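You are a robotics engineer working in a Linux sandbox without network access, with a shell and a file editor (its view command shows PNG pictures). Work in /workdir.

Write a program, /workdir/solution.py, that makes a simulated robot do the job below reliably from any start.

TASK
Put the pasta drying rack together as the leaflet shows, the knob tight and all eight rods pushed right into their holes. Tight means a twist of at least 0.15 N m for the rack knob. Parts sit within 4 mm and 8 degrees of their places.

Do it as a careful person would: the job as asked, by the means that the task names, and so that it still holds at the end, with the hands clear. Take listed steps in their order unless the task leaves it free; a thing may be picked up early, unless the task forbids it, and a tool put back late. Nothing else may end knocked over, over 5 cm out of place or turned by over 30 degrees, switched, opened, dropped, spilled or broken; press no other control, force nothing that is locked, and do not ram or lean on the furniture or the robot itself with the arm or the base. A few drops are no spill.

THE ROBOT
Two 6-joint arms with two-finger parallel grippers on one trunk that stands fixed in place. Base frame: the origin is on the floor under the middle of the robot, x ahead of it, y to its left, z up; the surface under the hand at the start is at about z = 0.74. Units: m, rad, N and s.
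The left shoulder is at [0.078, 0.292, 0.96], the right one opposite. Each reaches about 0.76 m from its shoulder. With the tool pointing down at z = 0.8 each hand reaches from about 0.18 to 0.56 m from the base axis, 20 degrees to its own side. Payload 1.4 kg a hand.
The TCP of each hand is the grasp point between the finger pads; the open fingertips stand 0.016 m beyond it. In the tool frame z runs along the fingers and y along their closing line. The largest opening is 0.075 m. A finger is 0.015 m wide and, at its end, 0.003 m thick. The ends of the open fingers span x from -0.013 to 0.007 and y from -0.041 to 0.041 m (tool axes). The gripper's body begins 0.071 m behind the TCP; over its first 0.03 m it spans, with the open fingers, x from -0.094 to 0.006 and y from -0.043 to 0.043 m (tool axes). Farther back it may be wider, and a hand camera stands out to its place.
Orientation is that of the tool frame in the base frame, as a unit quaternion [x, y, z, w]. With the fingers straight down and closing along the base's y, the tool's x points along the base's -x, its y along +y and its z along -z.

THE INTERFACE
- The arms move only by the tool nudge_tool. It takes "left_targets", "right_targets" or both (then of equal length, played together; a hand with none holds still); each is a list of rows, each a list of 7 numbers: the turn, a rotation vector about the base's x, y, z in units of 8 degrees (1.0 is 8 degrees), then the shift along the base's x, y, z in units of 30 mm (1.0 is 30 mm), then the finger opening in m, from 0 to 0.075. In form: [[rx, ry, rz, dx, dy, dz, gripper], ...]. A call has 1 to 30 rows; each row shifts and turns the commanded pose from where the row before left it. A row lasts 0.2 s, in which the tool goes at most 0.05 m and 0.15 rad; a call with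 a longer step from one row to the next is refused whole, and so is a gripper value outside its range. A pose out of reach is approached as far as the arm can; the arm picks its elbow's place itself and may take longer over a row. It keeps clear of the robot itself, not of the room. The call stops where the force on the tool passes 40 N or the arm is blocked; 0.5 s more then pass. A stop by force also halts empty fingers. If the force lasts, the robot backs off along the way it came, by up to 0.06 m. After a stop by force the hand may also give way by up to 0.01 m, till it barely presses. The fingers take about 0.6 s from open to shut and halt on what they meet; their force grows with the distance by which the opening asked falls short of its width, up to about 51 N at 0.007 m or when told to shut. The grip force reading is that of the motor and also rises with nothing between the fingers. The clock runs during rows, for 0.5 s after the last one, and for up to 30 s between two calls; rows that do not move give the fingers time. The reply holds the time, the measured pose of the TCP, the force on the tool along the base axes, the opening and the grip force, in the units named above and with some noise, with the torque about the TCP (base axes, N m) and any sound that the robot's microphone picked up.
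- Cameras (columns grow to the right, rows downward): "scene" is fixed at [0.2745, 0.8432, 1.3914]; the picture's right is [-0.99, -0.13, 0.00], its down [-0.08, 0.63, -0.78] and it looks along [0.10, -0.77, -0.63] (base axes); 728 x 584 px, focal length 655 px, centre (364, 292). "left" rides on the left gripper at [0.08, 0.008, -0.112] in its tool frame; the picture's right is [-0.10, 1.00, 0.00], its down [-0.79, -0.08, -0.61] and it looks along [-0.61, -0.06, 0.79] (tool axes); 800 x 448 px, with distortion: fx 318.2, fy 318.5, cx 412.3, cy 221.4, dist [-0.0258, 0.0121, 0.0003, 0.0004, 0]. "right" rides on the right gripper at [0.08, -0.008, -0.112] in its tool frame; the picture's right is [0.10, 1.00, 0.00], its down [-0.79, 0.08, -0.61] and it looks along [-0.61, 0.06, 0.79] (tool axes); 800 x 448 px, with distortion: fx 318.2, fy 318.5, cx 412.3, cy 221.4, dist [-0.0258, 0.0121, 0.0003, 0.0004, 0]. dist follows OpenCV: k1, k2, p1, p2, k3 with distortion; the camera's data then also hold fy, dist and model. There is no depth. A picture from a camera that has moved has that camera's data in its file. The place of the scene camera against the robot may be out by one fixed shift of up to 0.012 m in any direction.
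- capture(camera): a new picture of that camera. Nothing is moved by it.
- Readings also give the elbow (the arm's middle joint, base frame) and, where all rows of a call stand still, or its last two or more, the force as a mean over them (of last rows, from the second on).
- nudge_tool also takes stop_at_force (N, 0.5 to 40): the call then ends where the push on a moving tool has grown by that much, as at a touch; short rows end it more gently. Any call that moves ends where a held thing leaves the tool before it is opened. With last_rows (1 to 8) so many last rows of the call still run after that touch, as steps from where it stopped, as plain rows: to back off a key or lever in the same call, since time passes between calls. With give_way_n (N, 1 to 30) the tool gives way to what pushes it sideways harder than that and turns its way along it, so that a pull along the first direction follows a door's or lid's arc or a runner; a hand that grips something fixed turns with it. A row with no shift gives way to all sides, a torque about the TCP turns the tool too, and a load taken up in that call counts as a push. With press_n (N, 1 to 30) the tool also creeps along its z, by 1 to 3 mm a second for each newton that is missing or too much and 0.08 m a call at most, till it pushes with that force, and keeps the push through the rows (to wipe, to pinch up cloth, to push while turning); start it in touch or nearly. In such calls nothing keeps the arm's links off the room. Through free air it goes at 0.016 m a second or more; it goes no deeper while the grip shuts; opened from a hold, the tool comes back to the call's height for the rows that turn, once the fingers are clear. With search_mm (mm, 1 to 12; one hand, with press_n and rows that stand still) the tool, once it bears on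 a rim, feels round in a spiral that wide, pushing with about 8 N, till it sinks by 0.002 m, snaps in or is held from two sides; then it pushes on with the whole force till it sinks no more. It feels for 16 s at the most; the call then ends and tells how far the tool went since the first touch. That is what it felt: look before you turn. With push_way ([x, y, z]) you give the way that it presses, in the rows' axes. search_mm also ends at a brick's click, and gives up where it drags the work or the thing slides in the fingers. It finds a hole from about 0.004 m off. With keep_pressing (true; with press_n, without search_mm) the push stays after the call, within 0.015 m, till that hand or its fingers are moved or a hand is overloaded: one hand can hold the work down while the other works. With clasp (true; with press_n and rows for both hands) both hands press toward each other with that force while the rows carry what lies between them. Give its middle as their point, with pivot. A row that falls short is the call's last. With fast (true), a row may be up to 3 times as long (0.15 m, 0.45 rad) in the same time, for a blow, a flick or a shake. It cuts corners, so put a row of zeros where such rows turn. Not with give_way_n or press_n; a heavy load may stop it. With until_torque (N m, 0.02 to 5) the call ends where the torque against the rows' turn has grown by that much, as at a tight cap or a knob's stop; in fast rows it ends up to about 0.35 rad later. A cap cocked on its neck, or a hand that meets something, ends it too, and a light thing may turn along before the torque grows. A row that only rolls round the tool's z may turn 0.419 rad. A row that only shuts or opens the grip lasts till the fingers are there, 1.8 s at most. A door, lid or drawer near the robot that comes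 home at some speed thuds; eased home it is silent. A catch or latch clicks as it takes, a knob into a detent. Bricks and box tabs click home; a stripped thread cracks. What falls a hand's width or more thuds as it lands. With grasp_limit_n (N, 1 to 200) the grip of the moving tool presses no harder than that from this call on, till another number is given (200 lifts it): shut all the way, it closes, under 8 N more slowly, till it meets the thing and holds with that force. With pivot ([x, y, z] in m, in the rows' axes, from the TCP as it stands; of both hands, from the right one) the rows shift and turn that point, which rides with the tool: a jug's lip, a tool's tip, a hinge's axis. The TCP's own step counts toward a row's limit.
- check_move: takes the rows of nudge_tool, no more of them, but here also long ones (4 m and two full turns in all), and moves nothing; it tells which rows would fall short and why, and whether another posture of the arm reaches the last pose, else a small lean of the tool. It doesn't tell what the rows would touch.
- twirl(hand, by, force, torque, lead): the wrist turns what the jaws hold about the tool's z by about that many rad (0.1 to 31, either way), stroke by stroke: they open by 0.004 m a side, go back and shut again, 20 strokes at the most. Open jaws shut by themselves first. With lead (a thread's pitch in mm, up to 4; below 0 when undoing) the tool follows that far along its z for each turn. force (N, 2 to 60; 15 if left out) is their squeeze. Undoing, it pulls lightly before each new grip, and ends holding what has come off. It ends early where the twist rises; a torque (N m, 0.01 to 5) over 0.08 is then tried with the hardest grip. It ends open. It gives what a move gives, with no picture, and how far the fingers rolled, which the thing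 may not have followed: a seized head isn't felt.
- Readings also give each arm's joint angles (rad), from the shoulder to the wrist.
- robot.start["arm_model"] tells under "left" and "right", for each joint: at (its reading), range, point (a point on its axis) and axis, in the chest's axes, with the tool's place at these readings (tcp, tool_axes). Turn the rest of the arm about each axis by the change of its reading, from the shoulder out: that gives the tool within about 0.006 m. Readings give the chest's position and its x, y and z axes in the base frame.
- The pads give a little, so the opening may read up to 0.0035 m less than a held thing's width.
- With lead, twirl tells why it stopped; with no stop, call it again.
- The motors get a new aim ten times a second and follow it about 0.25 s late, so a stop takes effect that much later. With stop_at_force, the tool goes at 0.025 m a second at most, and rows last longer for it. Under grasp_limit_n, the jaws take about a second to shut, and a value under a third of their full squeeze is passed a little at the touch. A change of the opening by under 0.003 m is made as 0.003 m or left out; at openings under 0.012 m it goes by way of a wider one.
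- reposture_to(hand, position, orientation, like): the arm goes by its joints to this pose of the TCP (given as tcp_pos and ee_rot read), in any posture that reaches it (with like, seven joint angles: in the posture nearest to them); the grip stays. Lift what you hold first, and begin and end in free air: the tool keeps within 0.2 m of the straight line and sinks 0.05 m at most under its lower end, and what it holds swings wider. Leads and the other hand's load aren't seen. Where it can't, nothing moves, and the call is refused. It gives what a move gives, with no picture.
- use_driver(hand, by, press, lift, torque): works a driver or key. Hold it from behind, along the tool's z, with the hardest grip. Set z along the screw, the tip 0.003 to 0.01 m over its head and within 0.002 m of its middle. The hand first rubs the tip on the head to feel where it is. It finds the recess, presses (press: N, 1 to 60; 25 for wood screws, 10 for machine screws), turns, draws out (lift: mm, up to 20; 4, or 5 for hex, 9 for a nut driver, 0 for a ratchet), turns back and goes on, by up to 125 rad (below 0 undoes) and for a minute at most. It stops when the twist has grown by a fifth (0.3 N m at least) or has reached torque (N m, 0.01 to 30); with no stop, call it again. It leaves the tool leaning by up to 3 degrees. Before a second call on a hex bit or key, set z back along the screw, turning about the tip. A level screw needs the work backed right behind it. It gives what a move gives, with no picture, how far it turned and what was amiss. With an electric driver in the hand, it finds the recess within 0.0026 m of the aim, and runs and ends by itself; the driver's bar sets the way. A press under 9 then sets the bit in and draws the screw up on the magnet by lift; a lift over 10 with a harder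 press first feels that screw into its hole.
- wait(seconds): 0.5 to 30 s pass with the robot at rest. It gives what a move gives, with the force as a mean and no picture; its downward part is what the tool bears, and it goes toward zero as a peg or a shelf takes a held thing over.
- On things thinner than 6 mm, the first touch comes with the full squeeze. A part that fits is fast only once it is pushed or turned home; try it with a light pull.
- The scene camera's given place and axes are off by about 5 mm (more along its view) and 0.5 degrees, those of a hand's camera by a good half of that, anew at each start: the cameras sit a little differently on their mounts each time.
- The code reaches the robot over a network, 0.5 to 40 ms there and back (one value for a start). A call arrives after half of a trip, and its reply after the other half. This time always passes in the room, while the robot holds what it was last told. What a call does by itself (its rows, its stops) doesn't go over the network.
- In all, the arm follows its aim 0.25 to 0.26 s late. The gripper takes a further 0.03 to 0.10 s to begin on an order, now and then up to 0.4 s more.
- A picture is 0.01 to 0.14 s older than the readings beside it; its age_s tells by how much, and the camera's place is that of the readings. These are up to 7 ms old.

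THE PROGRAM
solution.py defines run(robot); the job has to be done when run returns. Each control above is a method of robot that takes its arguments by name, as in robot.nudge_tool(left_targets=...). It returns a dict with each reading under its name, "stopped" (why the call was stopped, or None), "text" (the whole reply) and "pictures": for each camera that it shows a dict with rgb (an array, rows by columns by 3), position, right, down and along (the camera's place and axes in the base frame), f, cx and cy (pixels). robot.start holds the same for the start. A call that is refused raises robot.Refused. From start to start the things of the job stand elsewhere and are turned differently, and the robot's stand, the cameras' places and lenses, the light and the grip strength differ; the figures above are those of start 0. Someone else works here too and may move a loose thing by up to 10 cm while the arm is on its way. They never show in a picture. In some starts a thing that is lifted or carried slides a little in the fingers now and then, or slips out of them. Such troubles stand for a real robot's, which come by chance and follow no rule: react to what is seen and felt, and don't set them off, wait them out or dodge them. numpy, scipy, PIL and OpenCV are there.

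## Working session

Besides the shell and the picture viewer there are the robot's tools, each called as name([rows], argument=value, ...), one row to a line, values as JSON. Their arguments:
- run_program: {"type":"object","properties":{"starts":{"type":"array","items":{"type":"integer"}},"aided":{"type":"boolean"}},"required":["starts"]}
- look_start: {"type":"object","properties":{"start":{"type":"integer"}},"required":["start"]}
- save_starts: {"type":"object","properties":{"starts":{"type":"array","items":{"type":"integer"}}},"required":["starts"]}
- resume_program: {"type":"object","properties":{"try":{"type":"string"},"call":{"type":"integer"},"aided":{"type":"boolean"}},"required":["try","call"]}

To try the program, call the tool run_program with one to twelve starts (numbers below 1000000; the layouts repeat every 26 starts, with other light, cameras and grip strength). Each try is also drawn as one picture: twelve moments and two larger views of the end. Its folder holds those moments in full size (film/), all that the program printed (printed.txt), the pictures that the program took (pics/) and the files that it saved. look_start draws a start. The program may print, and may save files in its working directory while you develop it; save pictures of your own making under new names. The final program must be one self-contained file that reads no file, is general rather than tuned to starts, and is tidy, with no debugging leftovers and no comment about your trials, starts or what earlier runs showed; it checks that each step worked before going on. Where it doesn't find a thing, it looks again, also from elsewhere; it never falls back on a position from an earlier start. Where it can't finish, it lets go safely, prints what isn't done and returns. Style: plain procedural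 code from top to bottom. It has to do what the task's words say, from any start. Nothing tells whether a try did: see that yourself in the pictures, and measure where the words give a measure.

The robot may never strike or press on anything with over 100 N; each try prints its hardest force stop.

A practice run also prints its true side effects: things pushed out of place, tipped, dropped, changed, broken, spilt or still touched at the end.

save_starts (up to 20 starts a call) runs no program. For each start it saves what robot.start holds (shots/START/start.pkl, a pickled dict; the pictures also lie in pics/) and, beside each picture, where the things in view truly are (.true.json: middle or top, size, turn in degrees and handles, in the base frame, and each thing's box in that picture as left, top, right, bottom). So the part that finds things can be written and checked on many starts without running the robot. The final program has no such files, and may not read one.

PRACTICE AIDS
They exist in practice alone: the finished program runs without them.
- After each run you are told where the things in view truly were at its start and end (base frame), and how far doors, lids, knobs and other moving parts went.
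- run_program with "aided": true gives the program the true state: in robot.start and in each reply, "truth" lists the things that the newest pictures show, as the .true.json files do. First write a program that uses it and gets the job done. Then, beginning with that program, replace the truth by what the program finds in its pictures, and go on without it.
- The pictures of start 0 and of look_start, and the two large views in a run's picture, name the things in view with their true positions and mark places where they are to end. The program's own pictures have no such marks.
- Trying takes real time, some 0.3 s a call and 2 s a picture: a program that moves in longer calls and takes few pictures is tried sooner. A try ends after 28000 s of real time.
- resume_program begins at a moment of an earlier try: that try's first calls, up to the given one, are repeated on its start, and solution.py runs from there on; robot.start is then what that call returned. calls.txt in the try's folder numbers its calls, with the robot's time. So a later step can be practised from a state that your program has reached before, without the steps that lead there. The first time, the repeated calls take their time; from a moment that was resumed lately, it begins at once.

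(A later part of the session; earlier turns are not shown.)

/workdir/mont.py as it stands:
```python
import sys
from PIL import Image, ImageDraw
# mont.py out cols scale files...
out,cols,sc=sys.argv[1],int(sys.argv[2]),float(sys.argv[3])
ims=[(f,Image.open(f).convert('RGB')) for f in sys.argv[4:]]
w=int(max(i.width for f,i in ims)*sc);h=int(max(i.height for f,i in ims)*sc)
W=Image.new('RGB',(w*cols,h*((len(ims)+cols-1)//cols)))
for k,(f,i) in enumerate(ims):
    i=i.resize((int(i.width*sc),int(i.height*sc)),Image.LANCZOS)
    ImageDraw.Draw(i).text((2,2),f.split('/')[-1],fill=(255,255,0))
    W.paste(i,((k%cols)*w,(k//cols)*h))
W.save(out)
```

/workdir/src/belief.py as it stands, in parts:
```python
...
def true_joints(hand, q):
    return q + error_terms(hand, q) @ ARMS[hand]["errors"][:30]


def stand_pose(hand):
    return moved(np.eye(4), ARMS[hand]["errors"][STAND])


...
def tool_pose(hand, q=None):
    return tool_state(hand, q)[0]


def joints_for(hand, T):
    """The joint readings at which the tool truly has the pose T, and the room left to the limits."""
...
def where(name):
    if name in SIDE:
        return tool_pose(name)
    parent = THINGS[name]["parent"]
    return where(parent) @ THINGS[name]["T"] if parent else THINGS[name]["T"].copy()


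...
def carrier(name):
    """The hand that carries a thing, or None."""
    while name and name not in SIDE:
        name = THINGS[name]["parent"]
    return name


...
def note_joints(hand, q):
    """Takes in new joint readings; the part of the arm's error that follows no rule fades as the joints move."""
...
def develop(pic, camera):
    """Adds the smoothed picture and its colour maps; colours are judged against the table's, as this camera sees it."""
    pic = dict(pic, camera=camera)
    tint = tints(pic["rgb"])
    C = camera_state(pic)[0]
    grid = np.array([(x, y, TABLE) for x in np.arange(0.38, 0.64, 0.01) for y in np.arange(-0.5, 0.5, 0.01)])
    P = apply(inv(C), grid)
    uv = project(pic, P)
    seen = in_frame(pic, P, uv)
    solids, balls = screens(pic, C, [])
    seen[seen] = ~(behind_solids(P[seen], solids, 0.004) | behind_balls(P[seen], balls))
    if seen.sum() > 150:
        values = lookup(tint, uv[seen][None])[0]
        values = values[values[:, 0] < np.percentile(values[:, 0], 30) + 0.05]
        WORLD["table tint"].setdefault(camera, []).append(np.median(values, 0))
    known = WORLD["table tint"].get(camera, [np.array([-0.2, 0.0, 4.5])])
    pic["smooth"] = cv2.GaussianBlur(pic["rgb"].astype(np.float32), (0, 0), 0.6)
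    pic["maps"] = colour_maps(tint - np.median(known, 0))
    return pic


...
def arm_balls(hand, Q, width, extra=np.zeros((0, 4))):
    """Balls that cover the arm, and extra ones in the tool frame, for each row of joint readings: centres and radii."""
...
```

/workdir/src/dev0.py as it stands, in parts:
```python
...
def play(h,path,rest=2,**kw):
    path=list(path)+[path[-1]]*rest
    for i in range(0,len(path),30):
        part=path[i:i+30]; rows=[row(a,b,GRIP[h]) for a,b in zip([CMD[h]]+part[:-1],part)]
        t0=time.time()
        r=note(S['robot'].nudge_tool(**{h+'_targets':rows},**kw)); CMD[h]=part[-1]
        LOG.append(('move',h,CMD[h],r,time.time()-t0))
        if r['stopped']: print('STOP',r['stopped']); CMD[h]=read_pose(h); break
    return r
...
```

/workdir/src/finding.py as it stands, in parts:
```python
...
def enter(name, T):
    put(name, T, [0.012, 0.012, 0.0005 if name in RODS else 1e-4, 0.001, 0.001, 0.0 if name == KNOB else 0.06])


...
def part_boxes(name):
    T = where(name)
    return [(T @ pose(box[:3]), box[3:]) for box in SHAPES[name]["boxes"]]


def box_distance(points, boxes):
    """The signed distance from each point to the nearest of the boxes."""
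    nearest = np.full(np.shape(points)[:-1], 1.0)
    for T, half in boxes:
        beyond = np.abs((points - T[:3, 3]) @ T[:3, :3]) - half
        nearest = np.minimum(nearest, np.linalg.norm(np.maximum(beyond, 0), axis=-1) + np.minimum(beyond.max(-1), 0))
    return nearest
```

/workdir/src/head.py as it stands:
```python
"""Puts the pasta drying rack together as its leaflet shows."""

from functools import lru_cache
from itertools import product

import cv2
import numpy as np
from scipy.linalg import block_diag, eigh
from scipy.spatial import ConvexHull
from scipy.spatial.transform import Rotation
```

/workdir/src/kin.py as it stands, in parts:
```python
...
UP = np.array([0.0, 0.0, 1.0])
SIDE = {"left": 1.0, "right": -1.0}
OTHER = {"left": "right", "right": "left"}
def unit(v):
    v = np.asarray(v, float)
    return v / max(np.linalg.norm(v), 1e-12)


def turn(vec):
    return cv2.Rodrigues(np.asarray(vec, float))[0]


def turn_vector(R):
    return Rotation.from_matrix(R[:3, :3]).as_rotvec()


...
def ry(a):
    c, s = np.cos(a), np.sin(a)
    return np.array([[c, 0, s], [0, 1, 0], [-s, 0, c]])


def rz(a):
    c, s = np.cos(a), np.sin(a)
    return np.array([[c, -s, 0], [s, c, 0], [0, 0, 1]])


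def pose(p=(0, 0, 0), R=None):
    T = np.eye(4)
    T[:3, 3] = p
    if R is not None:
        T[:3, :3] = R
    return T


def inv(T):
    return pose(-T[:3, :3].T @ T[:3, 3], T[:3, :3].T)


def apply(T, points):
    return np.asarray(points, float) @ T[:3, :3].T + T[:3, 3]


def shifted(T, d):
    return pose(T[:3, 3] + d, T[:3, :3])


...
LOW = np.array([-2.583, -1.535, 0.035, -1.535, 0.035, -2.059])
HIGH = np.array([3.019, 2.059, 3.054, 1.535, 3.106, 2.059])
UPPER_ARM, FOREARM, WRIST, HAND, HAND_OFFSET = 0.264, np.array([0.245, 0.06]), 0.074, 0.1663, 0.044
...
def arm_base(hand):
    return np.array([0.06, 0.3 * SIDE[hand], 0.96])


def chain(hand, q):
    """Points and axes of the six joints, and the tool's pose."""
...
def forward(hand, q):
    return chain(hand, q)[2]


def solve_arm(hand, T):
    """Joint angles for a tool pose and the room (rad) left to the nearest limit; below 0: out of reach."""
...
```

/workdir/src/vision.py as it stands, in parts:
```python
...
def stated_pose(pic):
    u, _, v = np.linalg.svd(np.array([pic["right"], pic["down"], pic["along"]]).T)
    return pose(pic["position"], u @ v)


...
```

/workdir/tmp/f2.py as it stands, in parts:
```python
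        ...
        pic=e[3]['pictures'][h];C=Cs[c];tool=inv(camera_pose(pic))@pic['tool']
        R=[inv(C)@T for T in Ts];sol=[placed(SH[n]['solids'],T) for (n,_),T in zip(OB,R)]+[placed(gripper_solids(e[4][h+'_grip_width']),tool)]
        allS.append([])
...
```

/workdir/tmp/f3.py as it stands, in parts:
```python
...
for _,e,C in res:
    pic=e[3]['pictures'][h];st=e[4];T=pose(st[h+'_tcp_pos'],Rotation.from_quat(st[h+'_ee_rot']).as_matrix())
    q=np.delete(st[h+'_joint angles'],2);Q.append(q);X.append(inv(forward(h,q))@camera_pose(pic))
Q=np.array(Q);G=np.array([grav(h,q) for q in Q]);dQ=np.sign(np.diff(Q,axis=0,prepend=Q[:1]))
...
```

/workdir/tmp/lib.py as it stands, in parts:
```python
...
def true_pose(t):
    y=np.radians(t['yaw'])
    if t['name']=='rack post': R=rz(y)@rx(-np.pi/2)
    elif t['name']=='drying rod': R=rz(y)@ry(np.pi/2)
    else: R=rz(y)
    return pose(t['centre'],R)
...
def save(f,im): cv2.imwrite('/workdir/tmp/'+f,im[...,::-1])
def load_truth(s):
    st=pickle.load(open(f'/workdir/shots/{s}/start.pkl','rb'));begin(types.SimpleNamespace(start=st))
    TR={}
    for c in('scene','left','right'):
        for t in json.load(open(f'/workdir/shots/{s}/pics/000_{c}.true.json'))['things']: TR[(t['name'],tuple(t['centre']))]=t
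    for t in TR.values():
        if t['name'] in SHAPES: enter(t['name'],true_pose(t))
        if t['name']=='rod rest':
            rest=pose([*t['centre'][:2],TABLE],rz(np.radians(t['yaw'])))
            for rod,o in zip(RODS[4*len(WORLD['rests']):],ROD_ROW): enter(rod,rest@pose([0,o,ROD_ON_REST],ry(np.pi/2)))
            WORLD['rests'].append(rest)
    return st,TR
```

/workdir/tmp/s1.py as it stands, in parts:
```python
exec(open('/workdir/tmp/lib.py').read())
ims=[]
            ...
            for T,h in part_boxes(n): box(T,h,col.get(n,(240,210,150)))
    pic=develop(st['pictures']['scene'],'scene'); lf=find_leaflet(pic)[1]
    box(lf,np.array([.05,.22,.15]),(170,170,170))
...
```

View /workdir/tmp/a.png

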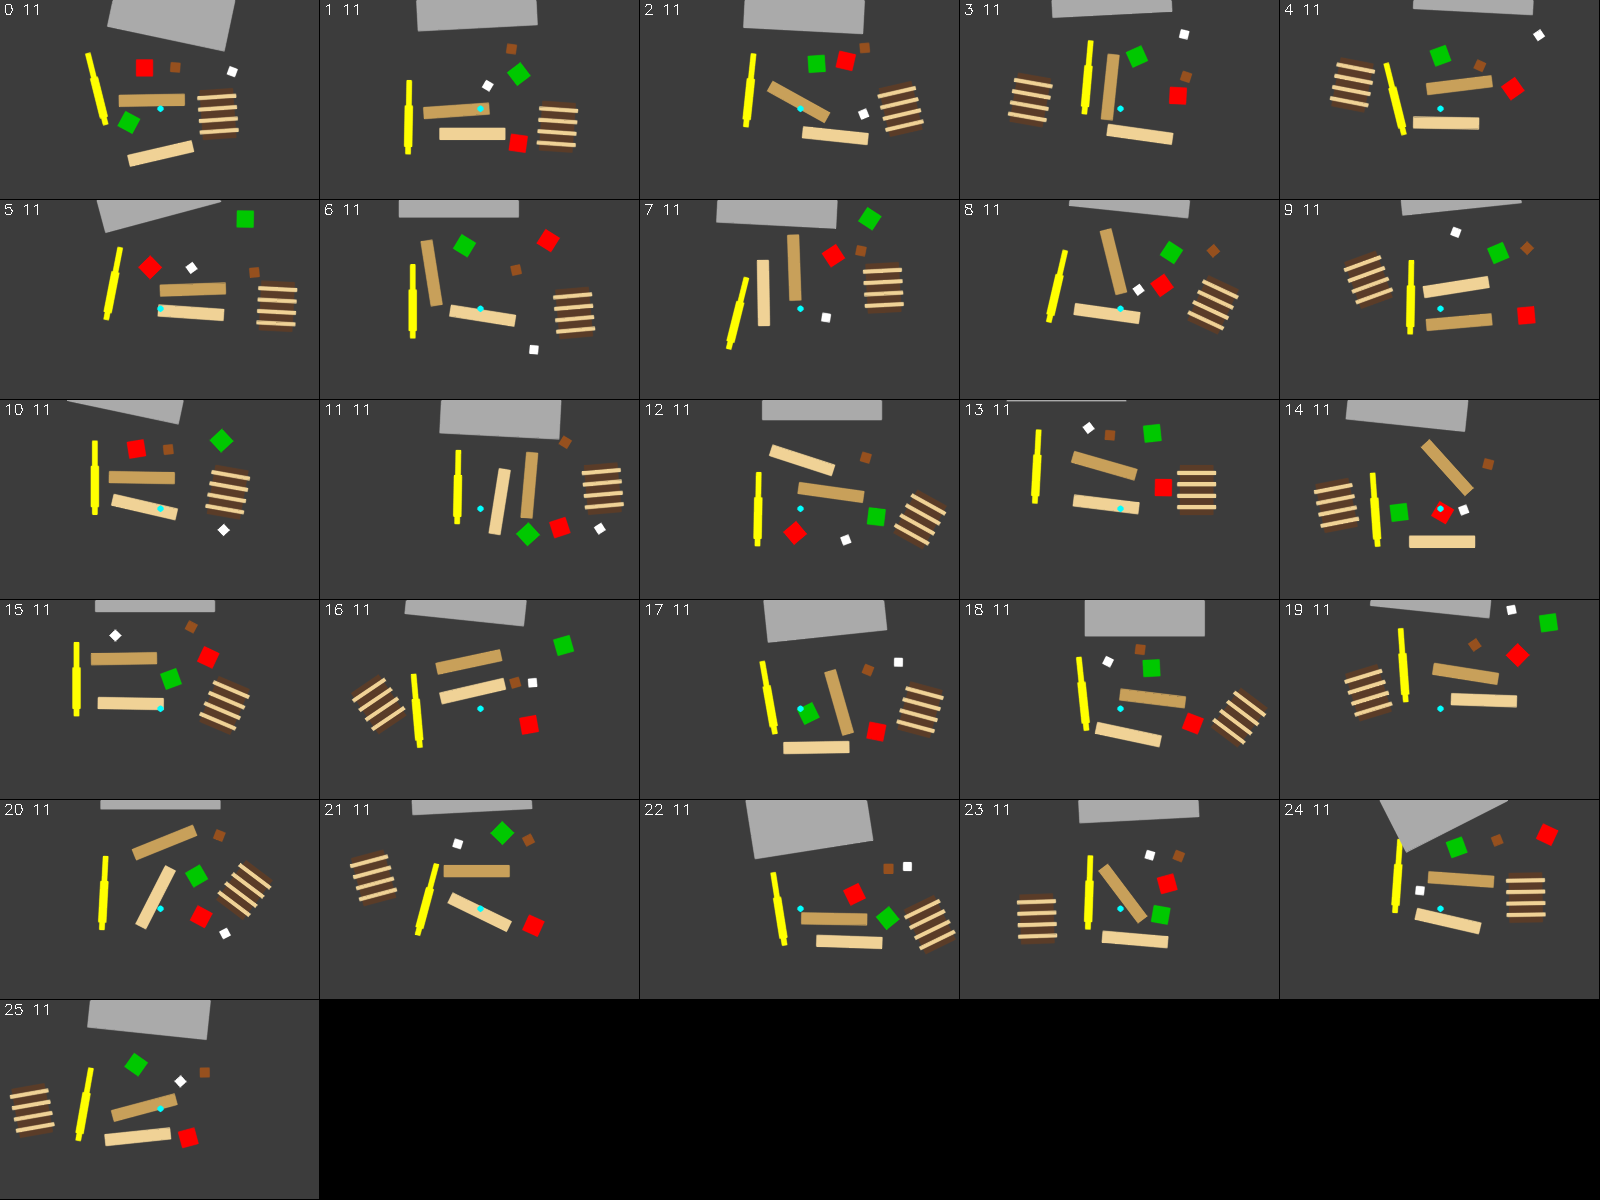

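```bash
cd /workdir && cat > src/motion.py <<'EOF'


# ---------------------------------------------------------------- moving soft, rubbing joints

FRICTION = np.array([5.0, 9.5, 9.0, 8.0, 6.0, 6.0]) * 1e-3
LEVER = np.array([0.55, 0.6, 0.45, 0.3, 0.2, 0.15])
MASS = {LOWER: 0.14, UPPER: 0.14, POST: 0.08, RED: 0.05, GREEN: 0.05, SPACER: 0.015, KNOB: 0.015}
OPEN = 0.075


class Setback(Exception):
    """A step did not go as planned."""


def read_joints(reply, hand):
    """The joint readings, sharpened with the more finely given place of the TCP."""
    q = np.delete(np.array(reply[hand + "_joint angles"], float), 2)
    points, axes, T = chain(hand, q)
    J = np.cross(axes, T[:3, 3] - points).T
    return q + J.T @ np.linalg.solve(J @ J.T + 0.06 * np.eye(3), reply[hand + "_tcp_pos"] - T[:3, 3])


def begin(robot):
    start = robot.start
    WORLD.update({"robot": robot, "P": np.zeros((SIZE, SIZE)), "table tint": {}, "scores": {}, "rests": [], "leaflet": None,
                  "chance": np.random.default_rng(1)})
    THINGS.clear()
    for hand in SIDE:
        q = read_joints(start, hand)
        ARMS[hand] = {"q": q, "aim": q.copy(), "errors": np.zeros(44), "way": np.zeros(6), "load": np.zeros(6),
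                      "lag": np.column_stack([np.zeros(6), FRICTION]), "lag doubt": np.array([np.diag([0.006, 0.0025]) ** 2] * 6),
                      "width": start[hand + "_grip_width"], "opening": OPEN,
                      "mount": inv(forward(hand, q)) @ stated_pose(start["pictures"][hand])}
        WORLD["P"][SLOT[hand], SLOT[hand]] = np.diag(ARM_DOUBT ** 2)
    put("scene", stated_pose(start["pictures"]["scene"]), [0.008] * 3 + [0.008] * 3)


def ask(control, **arguments):
    """Calls one of the robot's controls and takes in the readings of its reply."""
    reply = getattr(WORLD["robot"], control)(**arguments)
    for hand in SIDE:
        note_joints(hand, read_joints(reply, hand))
        ARMS[hand]["width"] = reply[hand + "_grip_width"]
    return reply


def carried(hand):
    return [name for name in THINGS if carrier(name) == hand]


def jacobian(hand, q, point):
    """How a point that rides with the tool, and the tool's turn, follow the joints."""
    points, axes, T = chain(hand, q)
    return np.vstack([np.cross(axes, apply(T, point) - points).T, axes.T])


def load_torque(hand, q, push=np.zeros(3), point=np.zeros(3)):
    """The torque on the joints from what the hand carries, and from its push on the world at a point of the tool."""
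    torque = -jacobian(hand, q, point)[:3].T @ push
    for name in carried(hand):
        if THINGS[name]["parent"] == hand:
            torque -= 9.81 * MASS.get(name, 0.007) * jacobian(hand, q, THINGS[name]["T"][:3, 3])[2]
    return torque


def rows_through(hand, aims):
    """The rows that lead the commanded pose through the given joint angles."""
    rows, A = [], forward(hand, ARMS[hand]["aim"])
    for aim in aims:
        B = forward(hand, aim)
        rows.append(np.concatenate([turn_vector(B[:3, :3] @ A[:3, :3].T) / np.radians(8), (B[:3, 3] - A[:3, 3]) / 0.03]))
        A = B
    return rows


def play(aims, **options):
    """Sends each hand's commanded joint angles, a row each; returns the last reply."""
    count = max(len(rows) for rows in aims.values())
    rows = {hand: rows_through(hand, list(aims[hand]) + [aims[hand][-1]] * (count - len(aims[hand]))) for hand in aims}
    pieces = [int(max(max(np.linalg.norm(r[i][:3]) / 1.07, np.linalg.norm(r[i][3:]) / 1.66) for r in rows.values())) + 1 for i in range(count)]
    rows = {hand: [[*map(float, row / n), ARMS[hand]["opening"]] for row, n in zip(rows[hand], pieces) for _ in range(n)] for hand in rows}
    for first in range(0, sum(pieces), 30):
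        reply = ask("nudge_tool", **{hand + "_targets": rows[hand][first:first + 30] for hand in rows}, **options)
        if reply["stopped"]:
            for hand in aims:
                lose_aim(hand)
            return reply
    for hand in aims:
        ARMS[hand]["aim"] = np.array(aims[hand][-1])
    return reply


def lose_aim(hand):
    """After the robot has set the commanded pose by itself, it is taken to lie where the tool is."""
    ARMS[hand]["aim"] = ARMS[hand]["q"] + ARMS[hand]["lag"][:, 0]
    ARMS[hand]["lag doubt"][:, 0, 0] += 0.015 ** 2


def leading_aims(hand, Q):
    """Commands that lead the wanted joint angles by droop, load and friction; also how each joint is last pulled."""
    arm = ARMS[hand]
    droop, friction = arm["lag"].T
    pull = np.clip((arm["aim"] - arm["q"] - droop + load_torque(hand, arm["q"]) / STIFFNESS) / friction, -1, 1)
    aims, last = [], arm["q"]
    for q in Q:
        pull = np.clip(pull + (q - last) / 0.001, -1, 1)
        aims.append(q + droop + friction * pull - load_torque(hand, q) / STIFFNESS)
        last = q
    return aims, pull


def learn_lag(hand, pull, steps):
    """Refines each joint's droop and friction from where a move through free air has ended."""
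    arm = ARMS[hand]
    lag = arm["aim"] - arm["q"] + arm["load"] / STIFFNESS
    way = np.abs(steps).sum(0)
    for j in range(6):
        P, h = arm["lag doubt"][j], np.array([1, pull[j]])
        P += np.diag([0.006, 0.001]) ** 2 * min(way.sum(), 1.0) + 1e-7 * np.eye(2)
        if abs(pull[j]) == 1 and way[j] > 0.0015:
            gain = P @ h / (h @ P @ h + 0.0015 ** 2)
            arm["lag"][j] += gain * (lag[j] - h @ arm["lag"][j])
            P -= np.outer(gain, h @ P)
    arm["lag"][:, 1] = np.clip(arm["lag"][:, 1], 0.4 * FRICTION, 2.2 * FRICTION)


def follow(paths, free=True):
    """Leads each hand along rows of joint readings."""
    starts = {hand: ARMS[hand]["q"] for hand in paths}
    led = {hand: leading_aims(hand, Q) for hand, Q in paths.items()}
    reply = play({hand: aims for hand, (aims, _) in led.items()})
    for hand, Q in paths.items():
        ARMS[hand]["load"] = load_torque(hand, ARMS[hand]["q"])
        if free and not reply["stopped"]:
            learn_lag(hand, led[hand][1], np.diff([starts[hand], *Q], axis=0))
    if reply["stopped"]:
        raise Setback("a move was stopped: %s" % reply["stopped"])
    return reply


def timed(hand, Q, pace=1.0):
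    """Rows along a line of joint angles that start and end gently."""
    poses = [forward(hand, q) for q in Q]
    effort = [max(np.linalg.norm(B[:3, 3] - A[:3, 3]) / 0.04, np.linalg.norm(turn_vector(B[:3, :3] @ A[:3, :3].T)) / 0.125, 1e-6)
              for A, B in zip(poses, poses[1:])]
    along = np.concatenate([[0], np.cumsum(effort)]) / pace
    count = int(np.ceil(along[-1] + 1.4))
    steps = np.minimum(1, np.minimum(0.45 * np.arange(1, count + 1), 0.28 * np.arange(count, 0, -1)))
    return np.column_stack([np.interp(np.cumsum(steps) / steps.sum() * along[-1], along, column) for column in np.transpose(Q)])


def between(A, B, count):
    """Poses on the straight way from A to B, with both ends."""
    w = turn_vector(B[:3, :3] @ A[:3, :3].T)
    return [pose(A[:3, 3] + f * (B[:3, 3] - A[:3, 3]), turn(f * w) @ A[:3, :3]) for f in np.linspace(0, 1, count + 1)]


def reached(hand, poses):
    """The joint readings for a list of true tool poses."""
    solved = [joints_for(hand, T) for T in poses]
    if min(room for _, room in solved) < 0.012:
        raise Setback("a pose lies out of the %s arm's reach" % hand)
    return [q for q, _ in solved]


def straight_rows(hand, T, pace):
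    A = tool_pose(hand)
    count = int(np.linalg.norm(T[:3, 3] - A[:3, 3]) / 0.015 + np.linalg.norm(turn_vector(T[:3, :3] @ A[:3, :3].T)) / 0.1) + 1
    return timed(hand, [ARMS[hand]["q"]] + reached(hand, between(A, T, count)[1:]), pace)


def go_straight(hand, T, pace=0.5, free=True):
    return follow({hand: straight_rows(hand, T, pace)}, free)


def fine_step(hand, T, point, weights):
    """The joint step that best brings the tool to T, seeing that every joint that moves lands a little off.

    The point is in the tool frame; the weights turn its miss, and that of the tool's turn, into shares of what is allowed."""
    A = tool_pose(hand)
    miss = weights @ np.concatenate([apply(T, point) - apply(A, point), turn_vector(T[:3, :3] @ A[:3, :3].T)])
    J = weights @ jacobian(hand, true_joints(hand, ARMS[hand]["q"]), point)
    best = (miss @ miss, np.zeros(6))
    for used in list(product((False, True), repeat=6))[1:]:
        K, step = J[:, list(used)], np.zeros(6)
        step[list(used)] = np.linalg.solve(K.T @ K + 50 * np.eye(K.shape[1]), K.T @ miss)
        cost = np.sum((J @ step - miss) ** 2) + 0.0012 ** 2 * np.sum(K ** 2)
        if cost < best[0] and np.abs(step[list(used)]).min() > 0.002:
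            best = (cost, step)
    return np.linalg.norm(miss), best[1]


def allowing(across, along, angle, way=UP):
    """Weights for a miss across and along a way, and for a miss in the turn."""
    return block_diag((np.eye(3) - np.outer(way, way)) / across + np.outer(way, way) / along, np.eye(3) / angle)


def settle(aims, tries=4):
    """Corrects each hand until it is at its aim (pose, point, weights); returns the worst miss as a share of what is allowed."""
    for attempt in range(tries + 1):
        steps = {hand: fine_step(hand, *aim) for hand, aim in aims.items()}
        paths = {hand: timed(hand, [ARMS[hand]["q"], ARMS[hand]["q"] + step], 0.5) if miss > 12 else [ARMS[hand]["q"] + step]
                 for hand, (miss, step) in steps.items() if miss > 1 and step.any()}
        if not paths or attempt == tries:
            return max(miss for miss, _ in steps.values())
        follow(paths)


def grip(hand, opening, **options):
    """Opens or shuts the fingers where they are."""
    ARMS[hand]["opening"] = float(np.clip(opening, 0, OPEN))
    return play({hand: [ARMS[hand]["aim"]]}, **options)


# ---------------------------------------------------------------- keeping clear of things

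HAND_BALLS = FINGER_BALLS + len(PALM)


def rest_boxes(rest):
    return [(rest @ pose([0, 0, 0.003]), np.array([0.06, 0.09, 0.003]))] + [
        (rest @ pose([x, 0, 0.01]), np.array([0.005, 0.09, 0.01])) for x in (-0.046, 0.046)]


def fixture_boxes():
    leaflet = [] if WORLD["leaflet"] is None else [(WORLD["leaflet"], np.array([0.055, 0.23, 0.16]))]
    return leaflet + [box for rest in WORLD["rests"] for box in rest_boxes(rest)]


def surroundings(hand, skip=(), other=None):
    """What an arm has to keep clear of: boxes, and the balls of the other arm, or of none if other is False."""
    boxes = [box for name in THINGS if name in SHAPES and name not in skip and carrier(name) != hand for box in part_boxes(name)]
    if other is False:
        return boxes + fixture_boxes(), np.zeros((0, 3)), np.zeros(0)
    arm = ARMS[OTHER[hand]]
    centres, radii = arm_balls(OTHER[hand], np.array([arm["q"]] if other is None else other), arm["width"])
    return boxes + fixture_boxes(), centres.reshape(-1, 3), np.tile(radii, len(centres))


def balls_of(name, T):
    return np.column_stack([apply(T, SHAPES[name]["balls"][:, :3]), SHAPES[name]["balls"][:, 3]])


def load_balls(hand):
    return np.vstack([np.zeros((0, 4))] + [balls_of(name, inv(tool_pose(hand)) @ where(name)) for name in carried(hand)])


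def gaps(hand, Q, width, around, extra=np.zeros((0, 4))):
    """For each row of joint readings, the least gap between the arm with its load and all around it.

    The arm's bulk has to keep farther off than the fingers, and the other arm farther still."""
    boxes, others, other_radii = around
    centres, radii = arm_balls(hand, np.asarray(Q), width, extra)
    radii = radii + np.where((np.arange(len(radii)) >= FINGER_BALLS) & (radii > 0.0185), 0.005, 0)
    low, high = centres.min((0, 1)) - 0.1, centres.max((0, 1)) + 0.1
    near = [(T, half) for T, half in boxes if np.linalg.norm(T[:3, 3] - np.clip(T[:3, 3], low, high)) < np.linalg.norm(half)]
    gap = np.minimum(box_distance(centres, near), centres[..., 2] - TABLE) - radii
    front = HAND_BALLS + len(extra) + 3
    gap = np.minimum(gap.min(1), (box_distance(centres[:, :front], TRUNK_BOXES) - radii[:front]).min(1))
    if len(others):
        apart = cdist(centres.reshape(-1, 3), others) - other_radii
        gap = np.minimum(gap, (apart.min(1).reshape(len(centres), -1) - radii).min(1) - 0.012)
    return gap


def rough_joints(hand, T):
    q, _ = solve = solve_arm(hand, inv(stand_pose(hand)) @ T)
    q = q - ARMS[hand]["errors"][OFFSET]
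    stretch = min(q[2], solve[0][2]) - np.arctan2(FOREARM[1], FOREARM[0])
    return q, min((q - LOW).min(), (HIGH - q).min(), 0.25 * stretch - 0.01 if solve[1] > -0.3 else solve[1])


def joint_line(vias):
    pieces = [np.linspace(a, b, int(np.abs(b - a) @ LEVER / 0.03) + 2)[1:] for a, b in zip(vias, vias[1:])]
    return np.vstack([vias[0]] + pieces)


def route(hand, goal, around=None, margin=0.03):
    """A line of joint readings from where the arm is to the goal that keeps clear of everything."""
    start, chance = ARMS[hand]["q"], WORLD["chance"]
    around, extra = around or surroundings(hand), load_balls(hand)
    width = max(ARMS[hand]["width"], ARMS[hand]["opening"])
    ends = gaps(hand, [start, goal], width, around, extra)

    def shortfall(vias):
        Q = joint_line([start] + vias + [goal])
        tools = np.array([forward(hand, q)[:3, 3] for q in Q])
        need = np.minimum(*[end - 0.002 + 0.25 * np.linalg.norm(tools - tools[i], axis=1) for i, end in ((0, ends[0]), (-1, ends[1]))])
        lack = np.minimum(need, margin) - gaps(hand, Q, width, around, extra)
        return 60 * max(lack.max(), 0) + 0.1 * np.abs(np.diff(Q, axis=0)).max(1).sum(), lack.max(), vias

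    def raised(q, up, back):
        T = forward(hand, q)
        T = shifted(T, up * UP - back * unit((T[:3, 3] - arm_base(hand)) * [1, 1, 0]))
        return np.clip(solve_arm(hand, T)[0], LOW + 0.05, HIGH - 0.05) + [0, 0, 0.2 * (solve_arm(hand, T)[1] < 0), 0, 0, 0]

    best = shortfall([])
    for attempt in range(260):
        if best[1] <= 0 and (not best[2] or attempt >= 10) or best[1] < 0.3 * margin and attempt >= 100:
            break
        if attempt < 10 or attempt % 3 == 0 or not best[2]:
            up, back = chance.uniform(0, 0.04 + 0.03 * min(attempt, 8), 2), chance.uniform(-0.02, 0.03 * min(attempt, 8), 2)
            f = chance.uniform(0, 0.4)
            vias = [raised(start + f * (goal - start), up[0], back[0]), raised(goal + f * (start - goal), up[1], back[1])]
        else:
            vias = [np.clip(q + chance.normal(0, chance.choice([0.06, 0.15, 0.4]), 6) * chance.integers(0, 2, 6), LOW + 0.05, HIGH - 0.05) for q in best[2]]
            vias = [np.maximum(q, [-9, -9, 0.35, -9, -9, -9]) for q in vias]
        best = min(best, shortfall(vias), key=lambda b: b[0])
    if best[1] > 0.7 * margin:
        raise Setback("the %s arm finds no clear way" % hand)
    return joint_line([start] + best[2] + [goal])


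def travel(hand, T, around=None):
    return follow({hand: timed(hand, route(hand, reached(hand, [T])[0], around))})
EOF
python3 - <<'EOF'
p='/workdir/src/head.py'; s=open(p).read(); s=s.replace("from scipy.spatial.transform","from scipy.spatial.distance import cdist\nfrom scipy.spatial.transform"); open(p,'w').write(s)
p='/workdir/tmp/lib.py'; s=open(p).read()
s=s[:s.index('def load_truth')]+'''def load_truth(s):
    st=pickle.load(open(f'/workdir/shots/{s}/start.pkl','rb'));begin(types.SimpleNamespace(start=st))
    TR={}
    for c in('scene','left','right'):
        for t in json.load(open(f'/workdir/shots/{s}/pics/000_{c}.true.json'))['things']: TR[(t['name'],tuple(t['centre']))]=t
    for t in TR.values():
        if t['name'] in SHAPES: enter(t['name'],true_pose(t))
    for side in (1,-1):
        rods=[t for t in TR.values() if t['name']=='drying rod' and t['centre'][1]*side>0]
        assert len(rods)==4
        rest=pose([*np.mean([t['centre'] for t in rods],0)[:2],TABLE],rz(np.radians(rods[0]['yaw'])))
        for rod,o in zip(RODS[4*len(WORLD['rests']):],ROD_ROW): enter(rod,rest@pose([0,o,ROD_ON_REST],ry(np.pi/2)))
        WORLD['rests'].append(rest)
    return st,TR
'''
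open(p,'w').write(s)
EOF
python3 mont.py tmp/a.png 2 0.8 shots/0/pics/000_left.png shots/0/pics/000_right.png; ls runs/004_start0/pics | head -50
```

```text
000_left.json
000_left.png
000_right.json
000_right.png
000_scene.json
000_scene.png
002_left.json
002_left.png
004_left.json
004_left.png
007_left.json
007_left.png
012_left.json
012_left.png
014_left.json
014_left.png
016_left.json
016_left.png
019_left.json
019_left.png
021_left.json
021_left.png
023_left.json
023_left.png
026_left.json
026_left.png
028_left.json
028_left.png
030_left.json
030_left.png
033_left.json
033_left.png
035_left.json
035_left.png
038_left.json
038_left.png
040_left.json
040_left.png
043_left.json
043_left.png
045_left.json
045_left.png
048_left.json
048_left.png
050_left.json
050_left.png
053_left.json
053_left.png
055_left.json
055_left.png
```

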